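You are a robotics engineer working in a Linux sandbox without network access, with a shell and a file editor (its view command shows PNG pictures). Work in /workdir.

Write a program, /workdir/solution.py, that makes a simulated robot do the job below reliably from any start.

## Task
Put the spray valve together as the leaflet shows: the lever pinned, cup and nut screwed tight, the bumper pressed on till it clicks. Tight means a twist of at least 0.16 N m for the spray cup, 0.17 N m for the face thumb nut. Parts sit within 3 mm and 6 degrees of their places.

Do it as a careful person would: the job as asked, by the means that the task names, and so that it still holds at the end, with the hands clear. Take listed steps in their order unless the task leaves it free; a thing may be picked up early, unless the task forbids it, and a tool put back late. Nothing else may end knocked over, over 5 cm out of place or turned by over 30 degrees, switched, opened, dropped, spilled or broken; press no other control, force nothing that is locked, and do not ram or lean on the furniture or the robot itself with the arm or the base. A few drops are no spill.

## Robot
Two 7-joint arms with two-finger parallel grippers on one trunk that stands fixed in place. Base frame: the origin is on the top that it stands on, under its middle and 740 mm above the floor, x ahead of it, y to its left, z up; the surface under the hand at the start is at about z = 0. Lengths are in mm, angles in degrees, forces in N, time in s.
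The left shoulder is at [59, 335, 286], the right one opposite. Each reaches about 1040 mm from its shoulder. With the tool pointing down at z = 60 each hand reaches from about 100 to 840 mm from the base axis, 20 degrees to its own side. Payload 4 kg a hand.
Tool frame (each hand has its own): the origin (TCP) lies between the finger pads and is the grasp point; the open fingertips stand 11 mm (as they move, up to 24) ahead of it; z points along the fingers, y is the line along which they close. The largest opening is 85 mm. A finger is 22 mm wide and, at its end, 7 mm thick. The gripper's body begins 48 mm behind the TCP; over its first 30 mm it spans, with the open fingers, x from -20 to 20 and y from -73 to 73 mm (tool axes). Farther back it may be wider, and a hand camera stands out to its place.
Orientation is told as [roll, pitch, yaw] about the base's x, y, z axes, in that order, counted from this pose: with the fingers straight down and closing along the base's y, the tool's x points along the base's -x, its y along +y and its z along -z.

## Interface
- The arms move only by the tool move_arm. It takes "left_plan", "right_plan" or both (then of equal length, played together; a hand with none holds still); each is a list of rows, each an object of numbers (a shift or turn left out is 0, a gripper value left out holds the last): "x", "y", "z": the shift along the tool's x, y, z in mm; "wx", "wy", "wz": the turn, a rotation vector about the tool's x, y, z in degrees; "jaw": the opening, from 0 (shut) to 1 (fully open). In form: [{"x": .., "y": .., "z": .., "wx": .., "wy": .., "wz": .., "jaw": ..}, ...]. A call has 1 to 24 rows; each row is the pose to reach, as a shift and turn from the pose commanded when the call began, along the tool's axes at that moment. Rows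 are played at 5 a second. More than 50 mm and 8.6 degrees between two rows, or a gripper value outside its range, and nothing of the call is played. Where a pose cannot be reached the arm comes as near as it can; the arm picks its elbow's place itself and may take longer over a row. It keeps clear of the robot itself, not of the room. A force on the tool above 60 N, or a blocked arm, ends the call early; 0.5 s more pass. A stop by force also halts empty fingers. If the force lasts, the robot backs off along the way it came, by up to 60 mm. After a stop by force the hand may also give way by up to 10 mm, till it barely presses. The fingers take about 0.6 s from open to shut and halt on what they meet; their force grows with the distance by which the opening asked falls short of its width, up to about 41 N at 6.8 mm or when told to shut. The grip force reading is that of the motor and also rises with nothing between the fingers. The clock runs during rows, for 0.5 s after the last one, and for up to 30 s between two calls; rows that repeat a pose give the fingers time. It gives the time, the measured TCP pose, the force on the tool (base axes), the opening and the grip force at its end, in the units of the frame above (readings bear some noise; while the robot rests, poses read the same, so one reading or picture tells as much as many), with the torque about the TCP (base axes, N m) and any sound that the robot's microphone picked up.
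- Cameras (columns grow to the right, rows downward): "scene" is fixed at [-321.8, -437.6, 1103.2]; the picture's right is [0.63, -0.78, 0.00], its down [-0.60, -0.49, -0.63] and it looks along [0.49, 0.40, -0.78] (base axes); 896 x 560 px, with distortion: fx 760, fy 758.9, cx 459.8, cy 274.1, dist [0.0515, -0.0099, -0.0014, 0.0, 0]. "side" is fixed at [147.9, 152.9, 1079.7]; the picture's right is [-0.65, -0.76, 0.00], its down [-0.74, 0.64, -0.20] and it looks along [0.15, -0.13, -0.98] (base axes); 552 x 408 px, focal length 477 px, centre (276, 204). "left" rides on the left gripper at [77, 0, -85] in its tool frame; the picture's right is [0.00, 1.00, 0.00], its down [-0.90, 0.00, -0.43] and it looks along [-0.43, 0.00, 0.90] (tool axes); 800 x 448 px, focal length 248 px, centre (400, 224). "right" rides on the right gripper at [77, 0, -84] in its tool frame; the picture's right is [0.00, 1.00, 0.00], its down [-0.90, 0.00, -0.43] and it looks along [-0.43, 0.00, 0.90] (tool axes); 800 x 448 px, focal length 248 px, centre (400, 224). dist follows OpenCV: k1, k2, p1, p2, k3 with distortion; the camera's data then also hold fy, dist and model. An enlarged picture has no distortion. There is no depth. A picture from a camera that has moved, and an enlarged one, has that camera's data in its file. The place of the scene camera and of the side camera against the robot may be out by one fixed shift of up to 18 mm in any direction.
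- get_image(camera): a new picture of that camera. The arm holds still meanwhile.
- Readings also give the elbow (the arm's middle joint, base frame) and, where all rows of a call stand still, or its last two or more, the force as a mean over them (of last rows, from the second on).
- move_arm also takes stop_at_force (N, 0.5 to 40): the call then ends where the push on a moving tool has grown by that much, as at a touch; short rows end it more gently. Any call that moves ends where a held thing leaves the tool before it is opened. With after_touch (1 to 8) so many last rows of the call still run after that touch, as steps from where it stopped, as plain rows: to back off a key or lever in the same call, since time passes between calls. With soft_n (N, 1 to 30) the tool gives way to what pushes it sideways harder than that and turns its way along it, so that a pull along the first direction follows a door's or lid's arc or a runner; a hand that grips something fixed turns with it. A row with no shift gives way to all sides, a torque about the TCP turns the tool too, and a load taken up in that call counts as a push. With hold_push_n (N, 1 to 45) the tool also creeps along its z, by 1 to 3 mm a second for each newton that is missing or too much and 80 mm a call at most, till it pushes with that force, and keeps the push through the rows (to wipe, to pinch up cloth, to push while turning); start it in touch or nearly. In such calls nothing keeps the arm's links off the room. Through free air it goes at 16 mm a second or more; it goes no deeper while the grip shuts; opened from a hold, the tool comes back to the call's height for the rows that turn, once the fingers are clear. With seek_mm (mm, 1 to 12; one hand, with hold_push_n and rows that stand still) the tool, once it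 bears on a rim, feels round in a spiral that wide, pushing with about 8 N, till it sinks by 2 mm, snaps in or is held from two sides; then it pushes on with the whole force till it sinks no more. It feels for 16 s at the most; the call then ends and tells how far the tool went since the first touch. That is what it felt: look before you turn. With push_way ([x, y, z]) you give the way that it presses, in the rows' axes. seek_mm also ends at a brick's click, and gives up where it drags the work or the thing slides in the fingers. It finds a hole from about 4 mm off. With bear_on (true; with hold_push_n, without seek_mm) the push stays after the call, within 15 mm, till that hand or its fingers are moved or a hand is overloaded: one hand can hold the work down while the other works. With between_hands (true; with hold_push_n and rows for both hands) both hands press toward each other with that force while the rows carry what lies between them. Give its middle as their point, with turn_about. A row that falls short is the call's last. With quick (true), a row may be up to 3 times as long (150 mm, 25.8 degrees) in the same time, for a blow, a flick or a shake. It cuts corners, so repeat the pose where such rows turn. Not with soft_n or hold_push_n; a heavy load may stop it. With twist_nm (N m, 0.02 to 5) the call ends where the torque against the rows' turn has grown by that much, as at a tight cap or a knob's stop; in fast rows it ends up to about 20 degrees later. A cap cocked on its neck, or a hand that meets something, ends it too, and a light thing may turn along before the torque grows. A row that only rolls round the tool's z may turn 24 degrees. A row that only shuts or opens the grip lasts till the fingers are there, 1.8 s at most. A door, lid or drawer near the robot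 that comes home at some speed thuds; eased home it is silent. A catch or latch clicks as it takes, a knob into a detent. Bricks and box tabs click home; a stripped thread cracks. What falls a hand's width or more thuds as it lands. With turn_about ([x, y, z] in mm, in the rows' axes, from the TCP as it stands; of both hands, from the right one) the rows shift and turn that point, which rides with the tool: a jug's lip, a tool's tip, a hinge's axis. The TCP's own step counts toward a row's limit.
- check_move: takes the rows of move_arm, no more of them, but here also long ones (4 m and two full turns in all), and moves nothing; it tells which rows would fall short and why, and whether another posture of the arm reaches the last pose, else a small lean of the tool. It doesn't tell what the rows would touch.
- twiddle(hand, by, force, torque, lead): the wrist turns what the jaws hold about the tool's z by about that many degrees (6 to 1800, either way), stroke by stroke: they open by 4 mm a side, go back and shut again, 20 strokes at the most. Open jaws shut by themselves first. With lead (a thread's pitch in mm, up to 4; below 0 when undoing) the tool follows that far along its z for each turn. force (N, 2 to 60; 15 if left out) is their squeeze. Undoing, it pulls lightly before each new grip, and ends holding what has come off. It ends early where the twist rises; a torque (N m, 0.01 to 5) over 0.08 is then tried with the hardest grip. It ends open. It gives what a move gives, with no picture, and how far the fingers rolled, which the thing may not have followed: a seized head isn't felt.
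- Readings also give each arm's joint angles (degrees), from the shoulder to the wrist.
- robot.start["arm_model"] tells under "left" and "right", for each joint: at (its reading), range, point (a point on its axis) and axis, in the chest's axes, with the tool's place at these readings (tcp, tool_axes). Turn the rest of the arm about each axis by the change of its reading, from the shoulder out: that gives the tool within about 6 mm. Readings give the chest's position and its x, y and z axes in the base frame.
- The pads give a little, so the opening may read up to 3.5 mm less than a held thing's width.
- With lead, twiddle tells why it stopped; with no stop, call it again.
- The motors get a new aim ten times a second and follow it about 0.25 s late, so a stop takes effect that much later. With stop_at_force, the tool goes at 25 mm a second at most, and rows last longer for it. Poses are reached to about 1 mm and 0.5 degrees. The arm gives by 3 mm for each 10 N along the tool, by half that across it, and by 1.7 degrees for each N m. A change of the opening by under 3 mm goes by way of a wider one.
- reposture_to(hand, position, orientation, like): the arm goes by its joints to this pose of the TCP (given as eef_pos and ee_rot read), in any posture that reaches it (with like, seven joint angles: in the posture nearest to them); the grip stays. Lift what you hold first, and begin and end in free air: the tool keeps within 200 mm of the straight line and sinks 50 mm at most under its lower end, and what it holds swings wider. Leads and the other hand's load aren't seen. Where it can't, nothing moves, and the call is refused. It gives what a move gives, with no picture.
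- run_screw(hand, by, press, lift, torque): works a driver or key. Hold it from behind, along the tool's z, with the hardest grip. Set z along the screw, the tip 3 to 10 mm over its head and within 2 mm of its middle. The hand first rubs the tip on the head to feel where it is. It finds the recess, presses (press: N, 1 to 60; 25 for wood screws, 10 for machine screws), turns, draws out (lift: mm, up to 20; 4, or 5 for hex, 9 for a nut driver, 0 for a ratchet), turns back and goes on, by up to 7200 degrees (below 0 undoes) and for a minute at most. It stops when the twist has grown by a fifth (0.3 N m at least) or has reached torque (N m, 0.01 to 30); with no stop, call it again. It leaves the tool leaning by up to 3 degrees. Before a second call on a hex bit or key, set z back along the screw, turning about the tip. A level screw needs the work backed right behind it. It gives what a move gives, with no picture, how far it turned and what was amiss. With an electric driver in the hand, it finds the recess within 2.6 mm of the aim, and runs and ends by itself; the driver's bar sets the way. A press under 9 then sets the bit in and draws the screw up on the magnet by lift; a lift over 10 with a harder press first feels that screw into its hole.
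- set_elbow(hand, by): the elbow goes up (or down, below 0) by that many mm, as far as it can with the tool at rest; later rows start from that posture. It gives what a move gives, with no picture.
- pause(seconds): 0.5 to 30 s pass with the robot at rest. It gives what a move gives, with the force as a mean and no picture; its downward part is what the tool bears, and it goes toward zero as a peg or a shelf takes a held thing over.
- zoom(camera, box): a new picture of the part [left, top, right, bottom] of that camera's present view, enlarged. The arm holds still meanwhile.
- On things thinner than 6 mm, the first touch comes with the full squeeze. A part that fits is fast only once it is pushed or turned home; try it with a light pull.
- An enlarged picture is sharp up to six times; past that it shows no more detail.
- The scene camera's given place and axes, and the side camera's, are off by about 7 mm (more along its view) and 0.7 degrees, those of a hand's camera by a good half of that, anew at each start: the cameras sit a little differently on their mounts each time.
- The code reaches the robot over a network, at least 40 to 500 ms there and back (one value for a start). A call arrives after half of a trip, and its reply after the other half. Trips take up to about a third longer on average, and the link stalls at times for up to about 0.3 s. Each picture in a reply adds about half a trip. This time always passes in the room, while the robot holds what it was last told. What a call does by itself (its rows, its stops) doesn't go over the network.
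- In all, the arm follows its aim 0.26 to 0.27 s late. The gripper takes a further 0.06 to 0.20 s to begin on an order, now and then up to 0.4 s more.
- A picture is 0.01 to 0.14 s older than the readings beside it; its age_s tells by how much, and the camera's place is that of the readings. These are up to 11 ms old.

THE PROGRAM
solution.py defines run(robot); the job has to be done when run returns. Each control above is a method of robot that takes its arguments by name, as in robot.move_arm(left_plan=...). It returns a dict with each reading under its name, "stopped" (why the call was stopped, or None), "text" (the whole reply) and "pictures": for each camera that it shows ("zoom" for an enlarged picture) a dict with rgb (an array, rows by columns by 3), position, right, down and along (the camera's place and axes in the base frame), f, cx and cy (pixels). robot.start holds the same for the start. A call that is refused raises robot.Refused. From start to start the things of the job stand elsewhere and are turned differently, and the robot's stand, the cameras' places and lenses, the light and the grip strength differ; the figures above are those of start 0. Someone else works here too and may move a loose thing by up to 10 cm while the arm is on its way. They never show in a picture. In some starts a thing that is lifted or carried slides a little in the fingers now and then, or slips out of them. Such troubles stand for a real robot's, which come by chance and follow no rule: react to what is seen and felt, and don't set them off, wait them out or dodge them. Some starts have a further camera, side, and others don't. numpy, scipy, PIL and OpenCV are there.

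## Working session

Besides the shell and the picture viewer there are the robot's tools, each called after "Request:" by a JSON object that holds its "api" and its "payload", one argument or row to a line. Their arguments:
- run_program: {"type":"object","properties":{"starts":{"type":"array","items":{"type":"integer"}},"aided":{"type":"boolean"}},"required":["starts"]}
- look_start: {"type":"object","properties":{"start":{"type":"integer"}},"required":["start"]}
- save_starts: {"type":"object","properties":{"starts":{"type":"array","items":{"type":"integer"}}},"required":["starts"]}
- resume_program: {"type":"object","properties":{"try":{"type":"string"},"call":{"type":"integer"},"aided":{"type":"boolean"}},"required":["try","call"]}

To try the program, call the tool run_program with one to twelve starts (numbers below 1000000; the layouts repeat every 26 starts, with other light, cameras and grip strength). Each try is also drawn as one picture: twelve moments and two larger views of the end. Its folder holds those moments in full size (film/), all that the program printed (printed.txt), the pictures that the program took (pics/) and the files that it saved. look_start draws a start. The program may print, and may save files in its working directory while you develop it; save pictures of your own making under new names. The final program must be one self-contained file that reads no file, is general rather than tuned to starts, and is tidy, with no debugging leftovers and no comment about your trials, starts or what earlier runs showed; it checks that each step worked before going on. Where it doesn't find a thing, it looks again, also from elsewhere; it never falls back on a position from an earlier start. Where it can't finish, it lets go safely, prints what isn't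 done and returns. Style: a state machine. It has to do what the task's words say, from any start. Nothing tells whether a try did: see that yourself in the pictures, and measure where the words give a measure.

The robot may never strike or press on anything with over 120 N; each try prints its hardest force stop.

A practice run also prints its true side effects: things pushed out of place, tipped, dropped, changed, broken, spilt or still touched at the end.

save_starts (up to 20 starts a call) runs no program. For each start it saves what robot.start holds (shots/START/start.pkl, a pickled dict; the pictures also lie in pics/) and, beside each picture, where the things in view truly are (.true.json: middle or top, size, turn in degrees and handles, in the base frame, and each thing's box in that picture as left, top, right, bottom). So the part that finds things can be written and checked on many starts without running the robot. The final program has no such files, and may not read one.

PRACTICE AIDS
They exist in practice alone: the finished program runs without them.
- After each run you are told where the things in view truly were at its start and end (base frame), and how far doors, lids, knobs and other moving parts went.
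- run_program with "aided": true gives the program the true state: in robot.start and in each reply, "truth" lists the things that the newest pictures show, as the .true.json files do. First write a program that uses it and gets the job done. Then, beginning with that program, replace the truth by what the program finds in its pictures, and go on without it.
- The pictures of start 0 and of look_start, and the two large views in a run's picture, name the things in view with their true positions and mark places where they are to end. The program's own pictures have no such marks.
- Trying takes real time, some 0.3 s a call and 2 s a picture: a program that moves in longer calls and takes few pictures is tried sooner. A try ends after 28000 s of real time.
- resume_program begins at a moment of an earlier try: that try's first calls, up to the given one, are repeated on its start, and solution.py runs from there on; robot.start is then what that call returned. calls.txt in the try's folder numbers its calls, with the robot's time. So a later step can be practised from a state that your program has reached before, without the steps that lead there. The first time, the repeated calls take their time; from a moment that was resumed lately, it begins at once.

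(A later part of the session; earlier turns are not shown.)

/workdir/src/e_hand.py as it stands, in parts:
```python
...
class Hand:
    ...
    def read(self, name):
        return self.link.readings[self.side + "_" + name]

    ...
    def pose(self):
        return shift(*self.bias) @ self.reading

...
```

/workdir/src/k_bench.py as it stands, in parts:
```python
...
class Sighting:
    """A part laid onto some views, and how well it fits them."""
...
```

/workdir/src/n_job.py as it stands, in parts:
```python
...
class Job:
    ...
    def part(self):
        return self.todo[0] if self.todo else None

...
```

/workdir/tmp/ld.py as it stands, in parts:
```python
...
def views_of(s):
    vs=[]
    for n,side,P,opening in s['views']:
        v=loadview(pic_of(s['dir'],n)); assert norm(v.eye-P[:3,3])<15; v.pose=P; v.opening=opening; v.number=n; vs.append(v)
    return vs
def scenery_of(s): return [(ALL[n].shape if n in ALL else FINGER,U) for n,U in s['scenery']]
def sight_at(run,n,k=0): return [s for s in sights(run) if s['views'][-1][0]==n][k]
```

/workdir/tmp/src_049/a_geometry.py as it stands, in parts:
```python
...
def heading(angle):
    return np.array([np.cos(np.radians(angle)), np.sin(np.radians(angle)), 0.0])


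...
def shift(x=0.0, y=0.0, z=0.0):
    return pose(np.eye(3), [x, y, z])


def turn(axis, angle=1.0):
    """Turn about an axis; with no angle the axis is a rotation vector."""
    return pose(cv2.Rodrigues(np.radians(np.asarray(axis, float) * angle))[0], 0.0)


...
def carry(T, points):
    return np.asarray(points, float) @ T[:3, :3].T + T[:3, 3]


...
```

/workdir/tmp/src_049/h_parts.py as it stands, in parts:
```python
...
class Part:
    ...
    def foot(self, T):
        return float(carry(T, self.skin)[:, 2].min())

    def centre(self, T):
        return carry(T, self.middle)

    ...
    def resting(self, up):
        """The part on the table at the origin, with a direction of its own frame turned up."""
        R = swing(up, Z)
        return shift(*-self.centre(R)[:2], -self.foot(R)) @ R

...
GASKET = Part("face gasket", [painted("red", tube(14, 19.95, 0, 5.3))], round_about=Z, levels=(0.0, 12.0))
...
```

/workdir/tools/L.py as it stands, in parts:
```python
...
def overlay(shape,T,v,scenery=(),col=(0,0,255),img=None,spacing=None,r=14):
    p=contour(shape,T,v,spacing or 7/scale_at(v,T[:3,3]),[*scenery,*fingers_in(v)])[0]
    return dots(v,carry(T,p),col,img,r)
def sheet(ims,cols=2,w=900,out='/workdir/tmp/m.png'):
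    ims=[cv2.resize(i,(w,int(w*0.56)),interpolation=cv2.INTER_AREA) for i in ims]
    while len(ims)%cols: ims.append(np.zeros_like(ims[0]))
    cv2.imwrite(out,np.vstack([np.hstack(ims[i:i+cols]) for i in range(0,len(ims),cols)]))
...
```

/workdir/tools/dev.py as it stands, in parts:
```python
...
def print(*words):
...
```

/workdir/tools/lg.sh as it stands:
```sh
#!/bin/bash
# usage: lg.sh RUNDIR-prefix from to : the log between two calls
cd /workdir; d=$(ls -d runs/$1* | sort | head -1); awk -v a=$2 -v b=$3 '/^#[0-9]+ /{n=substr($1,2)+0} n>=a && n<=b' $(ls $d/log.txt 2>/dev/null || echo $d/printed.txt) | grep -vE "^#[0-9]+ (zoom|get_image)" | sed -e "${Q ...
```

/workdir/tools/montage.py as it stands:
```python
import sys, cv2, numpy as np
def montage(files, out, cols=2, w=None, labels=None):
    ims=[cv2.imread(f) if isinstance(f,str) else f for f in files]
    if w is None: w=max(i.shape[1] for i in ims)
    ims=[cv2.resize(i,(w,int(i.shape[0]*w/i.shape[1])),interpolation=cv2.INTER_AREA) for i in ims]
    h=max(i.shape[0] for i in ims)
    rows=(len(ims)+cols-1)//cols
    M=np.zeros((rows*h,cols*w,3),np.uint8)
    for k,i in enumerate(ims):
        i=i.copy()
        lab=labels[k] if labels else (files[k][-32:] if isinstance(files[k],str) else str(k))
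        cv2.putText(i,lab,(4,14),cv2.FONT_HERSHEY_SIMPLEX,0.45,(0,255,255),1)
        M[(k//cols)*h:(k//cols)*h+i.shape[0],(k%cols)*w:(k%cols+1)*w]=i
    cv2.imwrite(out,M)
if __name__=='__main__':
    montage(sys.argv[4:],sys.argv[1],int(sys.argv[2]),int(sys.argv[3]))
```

```bash
cd /workdir; W=190 tools/lg.sh 053_start1 472 610 | grep -E "SEE|FIND|PLAN|STATE|^In"; for a in "053_start10 342 350" "053_start5 708 716"; do set -- $a; echo == $1; W=150 tools/lg.sh $1 $2 $3; done; grep -h "SEE strainer .*sp=\[1,1,4" runs/053_*/log.txt | cut -c1-150
```

```text
STATE survey face gasket call=472 t=1224 real=1865 rest[-1,1,175]/0 cup[0,0,191]/0
  FIND face gasket 0.07 [315,53,3] truth ([313.0, 62.0, 15.0], 139)
  FIND face gasket 0.30 [307,66,3] truth ([313.0, 62.0, 15.0], 139)
  FIND face gasket 0.35 [313,63,3] truth ([313.0, 62.0, 15.0], 139)
STATE drop_in face gasket call=515 t=1311 real=1983 rest[-1,1,175]/0 cup[0,0,191]/0
  PLAN face gasket right cost=197 cam=140 open=55 tcp=[313.3,63.4,25.3]
  SEE gasket [519, 521] sp=[6,6,4,0,0,0] sup=0.10 merit=0.02 moved=[1.0,-2.8,1.1]/[0,0,0] err=[1.4,-1.4,-11.2] tilt=139
  SEE gasket [519, 521] sp=[6,6,4,10,10,0] sup=0.13 merit=0.03 moved=[-0.1,0.1,1.7]/[7.1,-2.0,0] err=[1.3,-1.3,-9.5] tilt=139
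  SEE gasket [519, 521] sp=[6,6,4,10,10,0] sup=0.13 merit=0.03 moved=[1.4,-3.3,1.5]/[6.7,-3.0,0] err=[1.7,-1.9,-10.8] tilt=139
In drop_in: the face gasket is not seen where it should be
STATE recover face gasket call=521 t=1330 real=2003 rest[-1,1,175]/0 cup[0,0,191]/0
STATE survey face gasket call=523 t=1344 real=2013 rest[-1,1,175]/0 cup[0,0,191]/0
  FIND face gasket 0.07 [315,55,3] truth ([313.0, 62.0, 15.0], 139)
  FIND face gasket 0.30 [307,67,3] truth ([313.0, 62.0, 15.0], 139)
STATE drop_in face gasket call=551 t=1402 real=2105 rest[-1,1,175]/0 cup[0,0,191]/0
  PLAN face gasket right cost=187 cam=140 open=55 tcp=[307.1,66.9,25.3]
  SEE gasket [554, 556] sp=[6,6,4,0,0,0] sup=0.09 merit=0.02 moved=[2.1,0,1.4]/[0,0,0] err=[-3.7,5.0,-10.9] tilt=139
  SEE gasket [554, 556] sp=[6,6,4,10,10,0] sup=0.09 merit=0.02 moved=[-0.2,0.4,1.4]/[1.1,-2.5,0] err=[-3.9,5.4,-9.5] tilt=139
  SEE gasket [554, 556] sp=[6,6,4,10,10,0] sup=0.09 merit=0.02 moved=[2.3,0,1.7]/[0.6,-2.4,0] err=[-3.5,4.9,-10.6] tilt=139
In drop_in: the face gasket is not seen where it should be
STATE recover face gasket call=556 t=1418 real=2128 rest[-1,1,175]/0 cup[0,0,191]/0
STATE survey face gasket call=558 t=1434 real=2143 rest[-1,1,175]/0 cup[0,0,191]/0
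  FIND face gasket 0.07 [315,56,3] truth ([313.0, 62.0, 15.0], 139)
  FIND face gasket 0.29 [308,67,3] truth ([313.0, 62.0, 15.0], 139)
  FIND face gasket 0.34 [313,64,3] truth ([313.0, 62.0, 15.0], 139)
STATE drop_in face gasket call=601 t=1518 real=2269 rest[-1,1,175]/0 cup[0,0,191]/0
  PLAN face gasket right cost=191 cam=140 open=55 tcp=[313.1,64.5,25.3]
  SEE gasket [604, 606] sp=[6,6,4,0,0,0] sup=0.11 merit=0.02 moved=[1.1,-3.7,1.5]/[0,0,0] err=[1.3,-1.2,-10.9] tilt=139
  SEE gasket [604, 606] sp=[6,6,4,10,10,0] sup=0.13 merit=0.03 moved=[-0.2,0.2,1.5]/[5.7,-0.6,0] err=[1.0,-1.0,-9.4] tilt=139
  SEE gasket [604, 606] sp=[6,6,4,10,10,0] sup=0.12 merit=0.03 moved=[1.1,-3.4,2.3]/[3.2,-1.3,0] err=[1.2,-0.9,-10.1] tilt=139
In drop_in: the face gasket is not seen where it should be
STATE recover face gasket call=606 t=1534 real=2292 rest[-1,1,175]/0 cup[0,0,191]/0
STATE survey face gasket call=608 t=1551 real=2308 rest[-1,1,175]/0 cup[0,0,191]/0
== 053_start10
#342 rp l  p=[330.0,-239.7,143.4] r=[0,0,40] F=[0.3,-0.4,0.8] w=39.2 t=805
#343 rp l  p=[366.8,44.5,266.9] r=[0,0,-31] F=[0.2,-0.1,0] w=39.2 t=810
#344 rp r  p=[467.5,-91.8,288.8] r=[-22,0,-140] F=[-0.3,-1.5,0.3] w=21.8 t=814
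  SEE cup [345, 346] sp=[4,4,2,0,0,0] sup=0.42 merit=0.40 moved=[0.3,0,-0.2]/[0,0,0] err=[0,-0.2,-0.4] tilt=0
  SEE gasket [347, 348] sp=[1,1,1,1,2,1] sup=0.55 merit=0.53 moved=[0,0.1,0]/[0.2,0.2,0] err=[0,0.6,-0.3] tilt=0
  SEE gasket [347, 348] sp=[5,1,5,2,6,2] sup=0.55 merit=0.52 moved=[-0.1,0.1,0]/[0.2,0.2,0] err=[0,0.6,-0.3] tilt=0
#349 rp r  p=[359.6,-491.2,376.0] r=[0,0,180] F=[-0.4,-1.6,0.7] w=21.8 t=827
#350 mv l3  p=[340.8,60.0,255.8] r=[0,0,-31] F=[0.4,-1.0,0.3] w=39.2 t=828
== 053_start5
#709 rp r  p=[379.2,-389.4,72.4] r=[0,0,180] F=[-0.1,-1.0,0.2] w=55.2 t=1934
  SEE gasket [708, 710] sp=[6,6,4,0,0,0] sup=0.66 merit=0.64 moved=[0.3,-0.8,-0.7]/[0,0,0] err=[1.5,0.3,-1.1] tilt=0
  SEE gasket [708, 710] sp=[2,2,0,0,0,0] sup=0.58 merit=0.56 moved=[0.1,0.2,0]/[0,0,0] err=[1.6,0.5,-0.4] tilt=0
  PLAN face gasket right cost=14 cam=-0 open=55 tcp=[381.5,-389.5,37.3]
#711 mv r6 sf4.0 p=[379.4,-390.3,45.4] r=[0,0,180] F=[-0.6,-0.1,0.8] w=55.2 t=1941
#712 mv r5 sf4.0 p=[379.7,-390.1,39.0] r=[0,0,180] F=[1.1,-0.3,-0.2] w=55.2 t=1942
  SEE gasket [713] sp=[2,2,0,0,0,0] sup=0.70 merit=0.67 moved=[0.3,-0.3,0]/[0,0,0] err=[1.9,0.2,-0.4] tilt=0
#714 mv r1  p=[380.2,-390.4,41.2] r=[0,0,180] F=[-1.8,-0.5,4.8] w=29.3 t=1949
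#715 mv r1  p=[380.2,-390.2,41.3] r=[0,0,180] F=[-0.4,-0.3,0.9] w=55.2 t=1950
In drop_in: the fingers did not get hold of the face gasket
STATE recover face gasket call=715 t=1950 real=3079 rest[0,0,175]/0 cup[0,0,191]/0
#716 mv r2 sf8.0 p=[380.3,-391.2,73.5] r=[0,0,180] F=[-0.6,0.5,0.6] w=55.2 t=1953
  SEE strainer [278, 280] sp=[1,1,4,0,0,0] sup=0.44 merit=0.07 moved=[0.3,0.5,-0.8]/[-0.0,-0.0,0.0] err=[0.1,1.0,-0.0] tilt=0 (1.0s)
  SEE strainer [372, 374] sp=[1,1,4,0,0,0] sup=0.54 merit=0.27 moved=[-0.4,-0.3,-0.2]/[-0.0,-0.0,-0.0] err=[-0.3,0.2,0.1] tilt=0 (1.1s)
  SEE strainer [258, 260] sp=[1,1,4,0,0,0] sup=0.57 merit=0.36 moved=[0.6,0.1,-2.6]/[0.0,-0.0,-0.0] err=[0.3,0.7,-2.1] tilt=0 (0.9s)
  SEE strainer [247, 249] sp=[1,1,4,0,0,0] sup=0.56 merit=0.20 moved=[-0.7,1.1,-0.9]/[0.0,-0.0,0.0] err=[-0.9,1.0,-0.4] tilt=0 (1.4s)
  SEE strainer [308, 310] sp=[1,1,4,0,0,0] sup=0.49 merit=0.19 moved=[0.1,-0.9,1.3]/[0.0,-0.0,0.0] err=[0.4,-1.0,1.8] tilt=0 (0.7s)
  SEE strainer [242, 244] sp=[1,1,4,0,0,0] sup=0.58 merit=0.30 moved=[-0.2,-0.6,-1.5]/[-0.0,0.0,0.0] err=[-0.6,-0.5,-1.2] tilt=0 (0.5s)
  SEE strainer [578, 580] sp=[1,1,4,0,0,0] sup=0.58 merit=0.23 moved=[0.6,0.2,-1.9]/[0.0,0.0,-0.0] err=[0.1,0.6,-1.7] tilt=0 (1.0s)
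  SEE strainer [301, 303] sp=[1,1,4,0,0,0] sup=0.40 merit=0.12 moved=[-0.7,0.5,-1.5]/[0.0,0.0,-0.0] err=[-0.0,1.2,-1.1] tilt=0 (0.9s)
  SEE strainer [389, 391] sp=[1,1,4,0,0,0] sup=0.49 merit=0.27 moved=[-0.5,0.3,-2.0]/[0.0,-0.0,-0.0] err=[0.5,1.2,-1.7] tilt=0 (1.1s)
```

```bash
cd /workdir; W=150 tools/lg.sh 053_start10 351 356; W=150 tools/lg.sh 053_start10 336 341; cd tmp; grep -n "def " ld.py ../tools/L.py; cat > t3.py <<'E'
exec(open('ld.py').read())
import time
s=sight_at('053_start1',521); vs=views_of(s); part=GASKET; T=s['start']
rows=[]
t0=time.time()
for tilt,way in itertools.product((25,50),range(0,360,60)):
    U=shift(*part.centre(T)[:2],part.foot(T))@part.resting(carry(turn(tilt*heading(way)),Z))
    r=Sighting(part,U,vs,[6,6,5,12,12,0],shift(*part.centre(U)),scenery_of(s)); rows.append(r)
    print(tilt,way,round(r.merit,2),part.centre(r.pose),round(np.degrees(np.arccos(r.pose[2,2]))))
print(time.time()-t0, s['truth'])
b=max(rows,key=lambda r:r.merit)
sheet([overlay(v,[(part.shape,b.pose)]) for v in vs])
E
python t3.py
```

```text
#351 mv l6 sf3.0 p=[340.6,59.6,224.9] r=[0,0,-31] F=[0.3,-0.3,0.5] w=39.2 t=830
#352 mv l10 sf3.0 p=[341.0,59.2,221.7] r=[0,0,-31] F=[0,0.9,0.9] w=39.2 t=832 STOP: row 4 force
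#353 mv l5 hold_push=6.0 push_way=[0,0,1.0] seek_mm=3.0 p=[339.5,56.1,220.5] r=[0,0,-31] F=[-0.8,-0.9,0.6] w=29.3 t=833 STOP: stopped in row 4 (left h
    TEXT: the left tool went since the first touch: [-1.4, -3.1, -1.0]
In drop_in: the face gasket has left the fingers
STATE recover face gasket call=353 t=833 real=1321 rest[0,0,175]/0 cup[0,0,191]/0
#354 mv l4 sf8.0 p=[341.2,59.5,285.0] r=[0,0,-31] F=[0.4,0.3,-0.1] w=28.9 t=836
#355 rp l  p=[360.0,490.0,375.6] r=[0,0,-180] F=[0.5,-0.5,1.2] w=28.9 t=842
STATE survey face gasket call=355 t=842 real=1330 rest[0,0,175]/0 cup[0,0,191]/0
#356 rp l  p=[300.0,229.6,469.7] r=[0,0,0] F=[0.9,0.2,0.7] w=28.9 t=849
  SEE gasket [334, 336] sp=[6,6,4,0,0,0] sup=0.81 merit=0.79 moved=[-0.1,-1.0,-0.1]/[0,0,0] err=[0,0.2,-0.4] tilt=0
  PLAN face gasket left cost=1 cam=-140 open=55 tcp=[330.0,-239.8,37.2]
#337 mv l6 sf4.0 p=[330.1,-239.9,45.3] r=[0,0,40] F=[0.1,0.8,0.9] w=54.9 t=798
#338 mv l6 sf4.0 p=[329.8,-240.1,38.2] r=[0,0,40] F=[0.7,-0.1,-0.4] w=54.9 t=800
  SEE gasket [339] sp=[2,2,0,0,0,0] sup=0.81 merit=0.79 moved=[-0.2,0.1,0]/[0,0,0] err=[-0.2,0.3,-0.4] tilt=0
#340 mv l1  p=[329.8,-240.1,38.2] r=[0,0,40] F=[0.3,0.1,-0.3] w=39.2 t=802
#341 mv l2 sf8.0 p=[330.4,-239.8,72.9] r=[0,0,40] F=[-0.4,0.9,-0.8] w=39.2 t=804
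ld.py:6:def load(run,call):
ld.py:26:def sights(run):
ld.py:32:def pic_of(d,n):
ld.py:36:def views_of(s):
ld.py:41:def scenery_of(s): return [(ALL[n].shape if n in ALL else FINGER,U) for n,U in s['scenery']]
ld.py:42:def sight_at(run,n,k=0): return [s for s in sights(run) if s['views'][-1][0]==n][k]
../tools/L.py:7:def he(v): return placed(turn(np.array(v[3:])),v[:3])
../tools/L.py:8:def loadview(f,corr=np.eye(4)):
../tools/L.py:10:def dots(v,pts,col=(0,0,255),img=None,r=10):
../tools/L.py:15:def overlay(shape,T,v,scenery=(),col=(0,0,255),img=None,spacing=None,r=14):
../tools/L.py:18:def sheet(ims,cols=2,w=900,out='/workdir/tmp/m.png'):
../tools/L.py:22:def V(run,n,side,opening=None,kind='zoom'):
../tools/L.py:24:def tune(make,p0,jobs,names=None,steps=(0.6,0.4,0.25,0.2,0.15),prior=1.0):
../tools/L.py:61:def fake(n=0):
../tools/L.py:66:def logged(run,n):
../tools/L.py:74:def survey36(n):
../tools/L.py:82:def true_pose(k,t):
25 0 0.02 [312.9  64.6  11.2] 26
25 60 0.02 [312.7  63.7  12.6] 17
25 120 0.04 [313.1  63.2  12.5] 23
25 180 0.24 [312.7  61.1  15.7] 36
25 240 0.04 [312.3  63.3  11.7] 18
25 300 0.02 [312.4  62.8   9.3] 20
50 0 0.05 [312.4  57.9  19. ] 58
50 60 0.03 [314.6  57.5  15.8] 47
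50 120 0.05 [315.3  60.9  18.1] 43
50 180 0.68 [312.8  62.   14.2] 41
50 240 0.02 [314.9  57.9  20.4] 43
50 300 0.01 [310.7  61.3  18.1] 48
21.391315937042236 {'name': 'face gasket', 'centre': [313.0, 62.0, 15.0], 'size': [40.0, 40.0, 6.0], 'yaw': 39.0, 'tilt': 139, 'foot_top_z': [-6.0, 36.0], 'at': 521}Traceback (most recent call last):
  File "/workdir/tmp/t3.py", line 12, in <module>
    sheet([overlay(v,[(part.shape,b.pose)]) for v in vs])
           ~~~~~~~^^^^^^^^^^^^^^^^^^^^^^^^^
TypeError: overlay() missing 1 required positional argument: 'v'
```

```bash
cd /workdir; grep -c seek_mm runs/053_*/log.txt | paste -sd' '; grep -h -A1 seek_mm runs/053_*/log.txt runs/045_*/log.txt runs/049_start{12,2}/log.txt | grep -v "^--" | paste - - | sed -e 's/ q=\[[^]]*\]//; s/hold_push.*seek_mm=3.0//; s/TEXT: the [a-z]* tool went since//' | cut -c1-170; W=170 tools/lg.sh 053_start11 298 340 | grep -v "^  FIND"
```

```text
runs/053_start1/log.txt:2 runs/053_start10/log.txt:4 runs/053_start11/log.txt:2 runs/053_start28/log.txt:0 runs/053_start33/log.txt:3 runs/053_start4/log.txt:2 runs/053_start5/log.txt:2 runs/053_start8/log.txt:2
#274 mv l5  p=[301.0,-33.4,205.0] r=[0,-6,-148] F=[0.8,-0.1,1.2] w=12.4 t=677 (4s) STOP: stopped in row 5 (left hand): it sank and bears again, or is held from two sides	
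#437 mv r5  p=[300.6,-33.6,200.7] r=[0,0,152] F=[1.5,0.7,-2.1] w=53.6 t=1039 (6s) STOP: stopped in row 5 (right hand): it sank and bears again, or is held from two sides	
#314 mv l5  p=[340.8,59.6,200.7] r=[0,1,-151] F=[0.7,-1.5,-3.1] w=53.8 t=674 (7s) STOP: stopped in row 5 (left hand): it sank and bears again, or is held from two sides	 
#353 mv l5  p=[339.5,56.1,220.5] r=[-0,-0,-31] F=[-0.8,-0.9,0.6] w=29.3 t=833 (3s) STOP: stopped in row 4 (left hand): the held thing left the tool	     the first touch: 
#451 mv l5  p=[339.3,60.5,221.8] r=[0,-7,-30] F=[1.1,-0.6,0.6] w=38.8 t=1050 (25s) STOP: stopped in row 5 (left hand): it sank and bears again, or is held from two sides	
#535 mv l5  p=[340.6,59.6,209.7] r=[0,1,-151] F=[0.0,0.4,0.8] w=58.7 t=1411 (13s) STOP: stopped in row 5 (left hand): it sank and bears again, or is held from two sides	 
#308 mv l5  p=[338.7,36.6,201.1] r=[-0,2,-151] F=[-0.3,-0.9,6.9] w=54.1 t=824 (30s)	     the first touch: [-0.2, 0.0, -0.1]
#389 mv l5  p=[339.4,36.6,218.4] r=[0,0,-27] F=[-0.2,1.3,1.2] w=39.1 t=1189 (18s) STOP: stopped in row 5 (left hand): it sank and bears again, or is held from two sides	 
#386 mv r5  p=[297.7,0.2,201.4] r=[-0,-0,30] F=[0.8,0.7,-2.0] w=53.5 t=946 (9s) STOP: stopped in row 5 (right hand): it sank and bears again, or is held from two sides	  
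#423 mv r5  p=[296.4,1.3,220.3] r=[-3,6,95] F=[-0.3,4.2,6.6] w=38.7 t=1118 (34s)	     the first touch: [0.2, -0.5, 0.1]
#455 mv r5  p=[297.4,0.7,220.0] r=[-0,1,122] F=[-3.1,-5.8,6.2] w=38.9 t=1204 (36s)	     the first touch: [-0.3, 1.2, -0.4]
#304 mv l5  p=[303.8,136.9,200.7] r=[1,-8,-116] F=[8.4,1.5,5.0] w=53.3 t=681 (25s)	     the first touch: [-0.1, 0.0, 0.0]
#467 mv l5  p=[304.3,136.4,210.9] r=[0,-1,-25] F=[0.4,-0.3,0.3] w=59.1 t=1278 (14s) STOP: stopped in row 5 (left hand): it sank and bears again, or is held from two sides
#666 mv l5  p=[338.6,-4.6,201.1] r=[-0,1,-150] F=[-0.7,8.9,8.5] w=53.3 t=1748 (27s)	     the first touch: [0.0, -3.2, 0.7]
#845 mv l5  p=[339.3,-1.1,239.8] r=[0,-0,-150] F=[-0.4,-1.0,0.2] w=23.7 t=2261 (19s) STOP: stopped in row 5 (left hand): it sank and bears again, or is held from two side
#297 mv r5  p=[356.8,33.7,204.4] r=[-1,1,151] F=[0.2,0.9,0.1] w=13.0 t=700 (24s) STOP: stopped in row 5 (right hand): it sank and bears again, or is held from two sides	 
#511 mv r5  p=[369.5,32.8,218.1] r=[5,0,30] F=[-1.3,1.0,5.6] w=40.6 t=1344 (25s)	     the first touch: [8.8, -0.8, -1.8]
#263 mv l5  p=[357.4,157.9,204.5] r=[1,0,-29] F=[0.1,1.8,0.6] w=13.0 t=590 (13s) STOP: stopped in row 5 (left hand): it sank and bears again, or is held from two sides	  
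#319 mv l5  p=[356.5,158.4,201.5] r=[-0,-0,-150] F=[0.5,-0.8,-3.0] w=53.8 t=721 (19s) STOP: stopped in row 5 (left hand): it sank and bears again, or is held from two sid
#358 mv l5  p=[357.0,158.8,218.3] r=[0,-1,-25] F=[-2.0,-0.4,7.5] w=39.7 t=899 (23s)	     the first touch: [-1.2, 0.2, -1.9]
#319 mv r5  p=[398.5,96.8,204.7] r=[-1,2,140] F=[1.1,2.5,0.7] w=13.2 t=741 (12s) STOP: stopped in row 5 (right hand): it sank and bears again, or is held from two sides	 
#351 mv r5  p=[398.8,97.8,201.0] r=[0,1,140] F=[0.4,0.3,-2.2] w=53.9 t=806 (6s) STOP: stopped in row 5 (right hand): it sank and bears again, or is held from two sides	  
#394 mv l5  p=[280.7,79.2,218.5] r=[0,-1,-30] F=[1.0,0.2,0.5] w=39.4 t=1139 (12s) STOP: stopped in row 5 (left hand): it sank and bears again, or is held from two sides	 
#503 mv l5  p=[281.3,78.6,210.4] r=[0,-1,-31] F=[-0.6,-1.3,0.4] w=58.8 t=1540 (8s) STOP: stopped in row 5 (left hand): it sank and bears again, or is held from two sides	
#313 mv l5  p=[400.5,160.3,199.8] r=[0,-0,-154] F=[0.3,-0.9,-2.1] w=53.2 t=718 (33s) STOP: stopped in row 5 (left hand): it sank and bears again, or is held from two side
#393 mv l5  p=[399.5,159.3,220.5] r=[0,-0,-35] F=[0.3,1.9,0.7] w=39.7 t=960 (24s) STOP: stopped in row 5 (left hand): it sank and bears again, or is held from two sides	 
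#425 mv r5  p=[400.3,159.7,240.1] r=[1,-1,25] F=[0.3,2.9,-1.0] w=24.6 t=1038 (15s) STOP: stopped in row 5 (right hand): it sank and bears again, or is held from two sides
#492 mv r5  p=[399.8,159.5,210.1] r=[-0,-0,115] F=[-0.3,0.3,1.2] w=58.4 t=1416 (8s) STOP: stopped in row 5 (right hand): it sank and bears again, or is held from two side
  SEE cup [298, 299] sp=[1,1,1,1,2,1] sup=0.46 merit=0.45 moved=[0.6,0.4,0.5]/[-0.2,1.7,0] err=[-0.7,0.2,-0.3] tilt=2
  SEE cup [298, 299] sp=[5,1,5,2,6,2] sup=0.46 merit=0.45 moved=[0.6,0.4,0.5]/[-0.3,1.7,0] err=[-0.7,0.2,-0.3] tilt=2
#300 rp r  p=[171.6,-70.8,356.4] r=[22,0,-60] F=[0.1,0.2,-0.5] w=21.8 t=792
#301 rp r  p=[360.0,-491.0,375.8] r=[0,0,180] F=[0.5,0.2,0] w=21.8 t=796
#302 mv l3  p=[338.0,37.0,244.4] r=[0,2,-150] F=[0,0.3,-1.8] w=54.1 t=798
#303 mv l6 sf3.0 p=[338.8,37.2,212.5] r=[0,2,-150] F=[-0.7,-0.3,-1.7] w=54.1 t=800
#304 mv l1  p=[339.7,35.6,212.2] r=[0,2,-150] F=[0.4,0.1,-1.1] w=54.1 t=802
#305 mv l1  p=[338.2,36.2,212.0] r=[0,2,-150] F=[0.4,-0.4,-1.6] w=54.1 t=803
#306 mv l1  p=[338.2,37.4,212.3] r=[0,2,-150] F=[-0.5,0.4,-2.2] w=54.1 t=804
#307 mv l12 sf3.0 p=[338.6,37.0,209.4] r=[0,2,-150] F=[0.2,-0.4,-2.3] w=54.1 t=806 STOP: row 4 force
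#308 mv l5 hold_push=6.0 push_way=[0,0,1.0] seek_mm=3.0 p=[338.7,36.6,201.1] r=[0,2,-151] F=[-0.3,-0.9,6.9] w=54.1 t=824
    TEXT: the left tool went since the first touch: [-0.2, 0, -0.1]
#309 mv l13 twist_nm=0.15 p=[339.1,37.9,200.9] r=[0,3,119] F=[-0.1,0.5,6.8] w=54.1 t=828
#310 mv l2  p=[339.1,37.9,200.9] r=[0,3,119] F=[0,0.7,-1.2] w=67.7 t=830
STATE tighten spray cup call=310 t=830 real=1245 rest[0,0,175]/0 cup[0,0,195]/0
#311 mv l1 sf6.0 p=[338.1,38.3,194.2] r=[0,0,119] F=[0.6,0.6,1.1] w=68.0 t=831
In tighten: the left hand met something on its way
STATE recover spray cup call=311 t=831 real=1246 rest[0,0,175]/0 cup[0,0,195]/0
#312 mv l3 sf8.0 p=[339.0,36.3,252.1] r=[0,2,118] F=[-1.0,-0.3,-1.0] w=67.8 t=834
#313 rp l  p=[359.5,489.6,376.2] r=[0,0,180] F=[-0.9,0.7,0] w=67.8 t=838
STATE survey spray cup call=313 t=838 real=1252 rest[0,0,175]/0 cup[0,0,195]/0
#314 rp l  p=[299.9,230.5,469.3] r=[0,0,0] F=[-1.5,-1.0,-0.4] w=67.8 t=844
#320 rp r  p=[300.3,-229.7,470.4] r=[0,0,0] F=[-0.5,-0.3,0.1] w=21.8 t=856
STATE tighten spray cup call=325 t=856 real=1295 rest[0,0,175]/0 cup[0,0,195]/0
#326 rp r  p=[360.9,-490.3,376.0] r=[0,0,-180] F=[0.7,0.1,-0.3] w=21.8 t=876
#327 rp l  p=[404.4,37.1,307.7] r=[0,0,0] F=[0.7,-0.2,-0.3] w=67.8 t=879
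#329 rp l  p=[338.9,36.6,272.6] r=[0,0,0] F=[0.5,-0.2,0.3] w=67.8 t=882
  SEE cup [328, 330] sp=[4,4,2,0,0,0] sup=0.60 merit=0.60 moved=[0.5,0,3.6]/[0,0,0] err=[-0.3,0,-0.6] tilt=0
  SEE cup [328, 330] sp=[1,1,4,0,0,0] sup=0.63 merit=0.63 moved=[0,0,-0.7]/[0,0,0] err=[-0.3,0,-0.4] tilt=0
#331 mv l13 sf6.0 p=[338.2,36.8,198.5] r=[0,0,0] F=[-0.2,0.3,-0.4] w=67.8 t=892
#332 mv l1  p=[339.2,36.8,198.8] r=[0,0,0] F=[0.1,-0.5,0.2] w=67.8 t=893
#333 mv l1  p=[339.0,36.8,200.0] r=[0,0,0] F=[0,0.3,0.6] w=68.1 t=894
#334 mv l1  p=[339.2,36.9,198.6] r=[0,0,0] F=[0.1,-0.1,0] w=67.7 t=896
#335 twiddle l by=1440 lead=1.35 torque=0.25 p=[301.7,37.1,194.0] r=[-1,-1,-180] F=[-2.0,0.8,0] w=0 t=914 STOP: the grip shut on nothing
    TEXT: fingers rolled: 0 | strokes: 0
#336 mv l1  p=[302.7,37.3,194.9] r=[-1,-1,-180] F=[0.8,-0.1,-0.4] w=67.0 t=916
In tighten: the spray cup does not get tight
STATE recover spray cup call=336 t=916 real=1362 rest[0,0,175]/0 cup[0,0,195]/0
#337 mv l3 sf8.0 p=[300.6,36.5,251.0] r=[-1,-1,-180] F=[0.6,0.1,0.8] w=67.0 t=919
#338 rp l  p=[358.9,489.7,376.0] r=[0,0,180] F=[-0.7,0.3,-0.2] w=67.0 t=923
STATE survey spray cup call=338 t=923 real=1369 rest[0,0,175]/0 cup[0,0,195]/0
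#339 rp l  p=[298.9,229.6,469.5] r=[0,0,0] F=[-0.5,-0.2,-1.3] w=67.0 t=930
```

```bash
cd /workdir; Q='s/zzz//' W=200 tools/lg.sh 053_start11 334 336; grep -h -B1 "twiddle" runs/053_*/log.txt runs/049_start{12,2}/log.txt runs/045*/log.txt | grep -v "^--" | grep -v TEXT | sed -e 's/^#[0-9]* //; s/ F=[^ ]* w=[^ ]*//; s/ t=.*s)//; s/mv \([lr]\)[0-9]* [a-z_=0-9.]* /\1 /; s/twiddle . by=1440 lead=\([0-9.]*\) torque=[0-9.]*/-> \1/; s/STOP: the twist.*/TQ/; s/r=\[[-0-9]*,[-0-9]*,\([-0-9]*\)\]/y\1/g' | paste - - | cut -c1-200 | head -70; sed -n 1,78p src/b_kinematics.py
```

```text
#334 mv l1  p=[339.2,36.9,198.6] r=[0,0,0] F=[0.1,-0.1,0] w=67.7 q=[72,22,35,105,-14,58,148] t=896
#335 twiddle l by=1440 lead=1.35 torque=0.25 p=[301.7,37.1,194.0] r=[-1,-1,-180] F=[-2.0,0.8,0] w=0 q=[99,31,72,109,-32,65,-15] t=914 STOP: the grip shut on nothing
    TEXT: fingers rolled: 0 | strokes: 0
#336 mv l1  p=[302.7,37.3,194.9] r=[-1,-1,-180] F=[0.8,-0.1,-0.4] w=67.0 q=[99,31,72,109,-32,65,-15] t=916
In tighten: the spray cup does not get tight
STATE recover spray cup call=336 t=916 real=1362 rest[0,0,175]/0 cup[0,0,195]/0
r p=[300.2,-34.7,199.4] y62 q=[65,17,19,108,-7,56,-162]	-> 1.35 p=[300.7,-33.7,196.8] y2 q=[105,47,95,110,-48,79,-175]
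r p=[299.7,-33.4,199.9] y2 q=[104,53,100,109,-51,86,-171]	-> 1.35 p=[300.6,-33.7,198.8] y158 q=[87,21,48,109,-19,58,-52] TQ
l p=[339.6,59.7,199.0] y119 q=[62,18,23,107,-8,56,26]	-> 1.35 p=[341.4,59.7,196.5] y-91 q=[-5,51,-89,105,52,80,175]
l p=[340.3,59.9,198.8] y-91 q=[-5,53,-92,105,54,82,173]	-> 1.35 p=[341.1,59.7,199.2] y96 q=[13,24,-42,105,18,59,23] TQ
r p=[341.0,59.8,237.8] y59 q=[68,27,21,86,-10,69,-166]	-> 1.1 p=[341.6,60.2,235.8] y30 q=[90,37,62,86,-33,77,-175]
r p=[340.8,58.8,237.3] y30 q=[93,39,68,87,-37,79,-172]	-> 1.1 p=[340.8,59.9,235.0] y30 q=[90,36,62,87,-33,76,-176]
r p=[340.7,59.7,237.3] y30 q=[91,37,64,87,-34,78,-175]	-> 1.1 p=[340.2,59.5,235.5] y-168 q=[64,27,14,86,-6,69,-37] TQ
l p=[339.2,36.9,198.6] y0 q=[72,22,35,105,-14,58,148]	-> 1.35 p=[301.7,37.1,194.0] y-180 q=[99,31,72,109,-32,65,-15] STOP: the grip shut on nothing
l p=[339.3,36.7,199.2] y0 q=[72,22,34,104,-14,58,148]	-> 1.35 p=[338.7,37.3,197.9] y-10 q=[26,23,-29,103,13,58,131]
l p=[339.2,37.1,199.1] y-10 q=[25,23,-29,103,12,58,132]	-> 1.35 p=[339.4,36.6,197.6] y66 q=[18,26,-40,102,18,60,49] TQ
r p=[339.1,37.5,236.5] y60 q=[66,25,20,89,-9,68,-164]	-> 1.1 p=[339.9,36.9,235.3] y21 q=[95,40,75,91,-40,80,-175]
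r p=[339.2,37.0,236.9] y21 q=[96,42,79,91,-42,82,-174]	-> 1.1 p=[338.9,36.8,235.3] y21 q=[95,40,75,91,-40,79,-175]
r p=[339.0,36.9,237.2] y21 q=[96,42,78,91,-41,82,-174]	-> 1.1 p=[339.8,37.5,235.9] y-172 q=[68,25,22,89,-9,68,-36] TQ
r p=[297.7,0.1,199.5] y-60 q=[43,21,-15,103,6,57,59]	-> 1.35 p=[297.5,-0.2,195.9] y95 q=[93,27,56,105,-25,62,-113] TQ
r p=[297.2,-0.3,237.8] y60 q=[50,17,-5,99,2,63,-175]	-> 1.1 p=[297.6,-0.3,235.8] y80 q=[57,17,4,100,-2,63,-152]
r p=[297.2,-0.0,237.3] y80 q=[57,17,4,100,-1,63,-152]	-> 1.1 p=[297.5,-0.2,235.0] y70 q=[61,18,9,99,-3,64,-161]
r p=[297.4,-0.4,237.6] y70 q=[61,17,9,99,-3,64,-161]	-> 1.1 p=[297.1,0.2,236.8] y-180 q=[46,18,-12,99,5,63,-59] TQ
l p=[303.5,136.6,199.7] y30 q=[95,15,70,121,-17,55,134]	-> 1.35 p=[303.1,136.5,198.1] y-0 q=[13,11,-29,119,6,52,135]
l p=[303.6,136.9,199.2] y-0 q=[13,10,-29,118,6,52,135]	-> 1.35 p=[304.1,136.8,199.0] y4 q=[-20,29,-81,118,34,61,100] TQ
l p=[302.6,137.1,237.2] y126 q=[30,6,-9,114,1,60,15]	-> 1.1 p=[303.2,136.9,235.3] y-14 q=[11,7,-30,114,4,60,151]
l p=[304.1,137.0,237.4] y-14 q=[11,7,-30,114,4,60,152]	-> 1.1 p=[304.0,137.2,234.4] y-94 q=[-20,50,-106,114,48,86,175]
l p=[303.9,136.9,237.0] y-94 q=[-18,52,-108,113,49,89,173]	-> 1.1 p=[303.9,137.1,235.4] y71 q=[-13,13,-61,114,14,61,55] TQ
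l p=[339.6,-0.8,199.5] y-0 q=[70,24,29,99,-14,60,144]	-> 1.35 p=[339.6,-1.5,196.7] y-90 q=[6,49,-80,97,49,78,175]
l p=[339.2,-0.0,198.9] y-90 q=[6,53,-85,97,53,82,172]	-> 1.35 p=[339.3,-1.1,198.4] y-27 q=[10,40,-67,97,39,70,120] TQ
l p=[339.5,-0.7,237.5] y120 q=[59,21,12,94,-5,66,15]	-> 1.1 p=[339.6,-1.6,234.8] y-90 q=[6,48,-85,93,48,84,176]
l p=[340.3,-2.2,236.6] y-90 q=[6,52,-90,93,52,88,172]	-> 1.1 p=[339.9,-0.2,235.7] y-90 q=[4,49,-87,94,49,84,175]
l p=[338.9,-0.4,237.3] y-90 q=[6,52,-91,93,52,89,172]	-> 1.1 p=[339.5,-1.2,236.4] y72 q=[21,27,-42,93,19,68,40] TQ
l p=[358.9,34.3,199.5] y120 q=[55,22,14,101,-6,58,21]	-> 1.35 p=[358.9,33.8,197.0] y-90 q=[-0,52,-86,99,52,81,175]
l p=[358.9,33.9,199.0] y-90 q=[-0,54,-89,99,54,84,174]	-> 1.35 p=[358.9,34.8,198.5] y96 q=[17,27,-40,100,20,61,21] TQ
l p=[399.9,160.5,199.3] y115 q=[12,18,-18,108,7,55,31]	-> 1.35 p=[399.8,159.4,196.0] y-75 q=[-23,50,-89,107,51,79,175]
l p=[400.5,159.4,200.1] y-75 q=[-23,55,-95,106,55,84,171]	-> 1.35 p=[399.5,159.9,199.5] y23 q=[-20,34,-70,107,35,64,95] TQ
r p=[400.4,159.6,237.6] y-65 q=[54,43,-2,56,1,81,59]	-> 1.1 p=[399.8,160.0,235.6] y55 q=[68,44,29,57,-20,83,-168]
r p=[401.3,159.9,237.1] y55 q=[68,44,29,56,-20,84,-169]	-> 1.1 p=[400.3,159.1,236.1] y64 q=[66,43,25,58,-18,82,-160]
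r p=[400.1,160.7,238.1] y64 q=[66,44,25,56,-17,84,-161]	-> 1.1 p=[399.9,159.8,238.2] y144 q=[58,43,8,56,-5,82,-88]
r p=[400.7,161.1,237.6] y144 q=[58,43,8,55,-5,82,-88]	-> 1.1 p=[399.9,159.6,237.5] y140 q=[58,43,8,56,-6,81,-92]
r p=[400.7,160.0,237.3] y140 q=[59,43,9,56,-6,81,-92]	-> 1.1 p=[399.9,159.1,237.8] y104 q=[62,43,16,57,-11,82,-124] TQ
l p=[216.7,138.3,199.9] y120 q=[-25,16,-88,127,21,54,-16]	-> 1.35 p=[216.8,138.5,195.6] y-130 q=[-0,69,-123,128,52,100,172]
l p=[217.0,138.8,199.3] y-130 q=[0,68,-123,127,52,100,172]	-> 1.35 p=[217.1,138.3,199.4] y36 q=[-23,24,-94,127,29,58,56] TQ
r p=[218.1,137.9,236.6] y-30 q=[56,30,-25,82,14,70,67]	-> 1.1 p=[216.7,138.1,234.0] y59 q=[96,31,39,84,-19,71,-176]
r p=[217.9,137.8,236.8] y60 q=[98,32,44,83,-23,73,-172]	-> 1.1 p=[216.8,138.2,234.8] y59 q=[95,31,38,83,-20,72,-175]
r p=[218.5,137.9,237.8] y59 q=[99,33,47,83,-24,74,-171]	-> 1.1 p=[217.3,138.8,236.9] y-113 q=[64,29,-12,81,6,70,-10] TQ
l p=[357.6,158.3,199.6] y120 q=[58,14,35,115,-10,54,41]	-> 1.35 p=[357.5,158.9,196.6] y0 q=[3,16,-33,114,11,53,138]
l p=[357.6,158.9,199.2] y0 q=[3,16,-33,113,10,54,139]	-> 1.35 p=[357.3,158.6,199.0] y95 q=[5,15,-30,113,9,54,46] TQ
r p=[355.9,159.3,237.7] y-59 q=[58,39,-2,64,1,77,61]	-> 1.1 p=[357.1,159.3,237.2] y51 q=[74,41,33,64,-21,81,-174]
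r p=[356.6,159.2,237.8] y51 q=[74,41,33,64,-21,80,-174]	-> 1.1 p=[357.4,159.3,236.1] y60 q=[72,40,27,64,-17,79,-167]
r p=[355.8,158.2,237.6] y60 q=[72,40,27,64,-17,80,-167]	-> 1.1 p=[357.2,158.8,237.5] y-104 q=[49,41,-19,62,12,79,11] TQ
r p=[398.8,98.0,198.4] y50 q=[63,38,21,75,-14,70,-172]	-> 1.35 p=[399.7,97.2,197.2] y40 q=[68,39,32,76,-22,71,-176]
r p=[399.2,98.0,199.6] y39 q=[71,40,37,75,-24,72,-174]	-> 1.35 p=[399.8,97.3,199.0] y138 q=[58,37,12,75,-8,69,-88] TQ
r p=[397.9,97.4,236.7] y-40 q=[33,40,-36,70,24,77,72]	-> 1.1 p=[399.0,97.5,235.3] y40 q=[70,38,36,70,-22,79,-175]
r p=[398.3,98.0,238.2] y40 q=[72,38,38,71,-23,78,-174]	-> 1.1 p=[399.5,97.8,235.7] y40 q=[71,38,37,71,-22,78,-176]
r p=[398.1,97.1,237.6] y40 q=[72,38,39,71,-24,78,-174]	-> 1.1 p=[399.3,97.4,237.9] y-149 q=[49,35,-5,70,3,75,-22] TQ
l p=[281.7,78.7,198.7] y119 q=[80,13,37,116,-10,54,24]	-> 1.35 p=[281.4,79.5,196.0] y-21 q=[15,16,-41,115,14,53,138]
l p=[281.0,78.7,199.4] y-21 q=[14,16,-42,114,12,54,139]	-> 1.35 p=[281.8,77.9,199.7] y94 q=[23,14,-31,114,8,54,29] TQ
l p=[281.6,78.7,237.1] y120 q=[88,10,47,112,-8,62,23]	-> 1.1 p=[282.0,78.9,234.0] y-20 q=[21,10,-31,111,6,59,145]
l p=[281.1,79.1,237.0] y-20 q=[21,11,-32,110,6,61,145]	-> 1.1 p=[281.5,78.5,234.4] y-31 q=[8,14,-49,111,12,61,149]
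l p=[280.9,78.9,237.1] y-31 q=[7,14,-49,110,11,61,150]	-> 1.1 p=[281.6,78.8,236.4] y70 q=[4,15,-53,110,13,62,47] TQ


# -------------------------------------------------------------- kinematics

class Linkage:
    """One arm as a ball joint, an elbow and a ball joint: near enough to plan with."""

    def __init__(self, model, chest, side):
        points = np.array(model["point"], float) + chest
        self.shoulder = np.array([points[0, 0], points[0, 1], points[1, 2]])
        self.upper = norm(points[3] - points[1])
        self.fore = norm(points[5] - points[3])
        self.hand = norm(np.array(model["tcp"]) + chest - points[5])
        self.limits = np.array(model["range"], float)
        self.out = 1.0 if side == "left" else -1.0
        self.signs = np.array([-self.out, 1, self.out, 1, self.out, 1, self.out])
        self.rest = self.solve(placed(turn(Z, 180.0) @ DOWN, self.shoulder + [330.0, 30.0 * self.out, 90.0]), [15.0])[0]

    def forward(self, joints):
        """The tool's pose, the elbow and the wrist."""
        q = np.asarray(joints, float) * self.signs
        A = shift(*self.shoulder) @ turn(Z, q[0]) @ turn(Y, q[1]) @ turn(Z, q[2]) @ shift(z=self.upper)
        B = A @ turn(Y, q[3]) @ shift(z=self.fore)
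        T = B @ turn(Z, q[4]) @ turn(Y, q[5]) @ turn(Z, q[6] + 180.0) @ shift(z=self.hand)
        return T, A[:3, 3], B[:3, 3]

    def solve(self, T, swivels):
        """Joints for a tool pose, a row for each angle by which the elbow is swung outward; none out of reach."""
        reach = T[:3, 3] - self.hand * T[:3, 2] - self.shoulder
        length = norm(reach)
        if not abs(self.upper - self.fore) + 1.0 < length < self.upper + self.fore - 1.0:
            return np.zeros((0, 7))
        along, angles = reach / length, np.radians(-self.out * np.array(swivels, float))[:, None]
        top = unit(Z - along * along[2])
        side = np.cross(along, top)
        up, hinge = np.cos(angles) * top + np.sin(angles) * side, np.sin(angles) * top - np.cos(angles) * side
        foot = (self.upper ** 2 - self.fore ** 2 + length ** 2) / (2 * length)
        height = np.sqrt(self.upper ** 2 - foot ** 2)
        upper = np.stack([height * along - foot * up, self.upper * hinge, foot * along + height * up], 2) / self.upper
        fore = np.stack([-height * along - (length - foot) * up, self.fore * hinge, (length - foot) * along - height * up], 1)
        wrist = fore @ T[:3, :3] * [-1.0, -1.0, 1.0] / self.fore
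        bend = np.degrees(np.arctan2(height, foot) + np.arctan2(height, length - foot))
        joints = np.column_stack([*self.euler(upper), np.full(len(up), bend), *self.euler(wrist)]) * self.signs
        behind = upper[:, :2, 2] @ reach[:2] < 0
        return wrap(np.where(behind[:, None], joints * [1, -1, 1, 1, 1, 1, 1] + [180, 0, 180, 0, 0, 0, 0], joints))

    @staticmethod
    def euler(R):
        return np.degrees([np.arctan2(R[:, 1, 2], R[:, 0, 2]), np.arccos(np.clip(R[:, 2, 2], -1, 1)),
                           np.arctan2(R[:, 2, 1], -R[:, 2, 0])])

    def margin(self, joints):
        """Degrees to the nearest end of a joint's range, or to a straight wrist or elbow."""
        straight = np.abs(joints[..., [3, 5]]) - [14.0, 10.0]
        return np.concatenate([joints - self.limits[:, 0], self.limits[:, 1] - joints, straight], -1).min(-1)

    def posture(self, T, start):
        """The handiest posture for a tool pose, elbow up and a little out, coming from start; None out of reach."""
        swivels = np.array([15, 0, 30, 45, -15, 60])
        choices = self.solve(T, swivels)
        if not len(choices):
            return None
        efforts = np.abs(choices - start).max(1) + 0.2 * np.linalg.norm(choices - start, axis=1)
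        return choices[np.argmin(efforts + 7.0 * np.maximum(20.0 - self.margin(choices), 0.0) + 0.6 * np.abs(swivels - 15))]

    def sweep(self, A, start, B, goal):
        """The tool's poses and the joints from A to B while the joints go straight from start to goal."""
        count = int(max(np.abs(goal - start).max() / 9.0, np.abs(goal - start)[:4].max() / 2.5)) + 2
        shares = np.linspace(0, 1, count)
        joints = [start + s * (goal - start) for s in shares]
        poses = [self.forward(q)[0] for q in joints]
        first, last = A[:3, 3] - poses[0][:3, 3], B[:3, 3] - poses[-1][:3, 3]
        return [shift(*(1 - s) * first + s * last) @ P for s, P in zip(shares, poses)], joints

    def balls(self, joints):
        """Points along the upper arm and the forearm."""
        _, elbow, wrist = self.forward(joints)
        return np.vstack([np.linspace(self.shoulder, elbow, 8)[2:], np.linspace(elbow, wrist, 7)])
```

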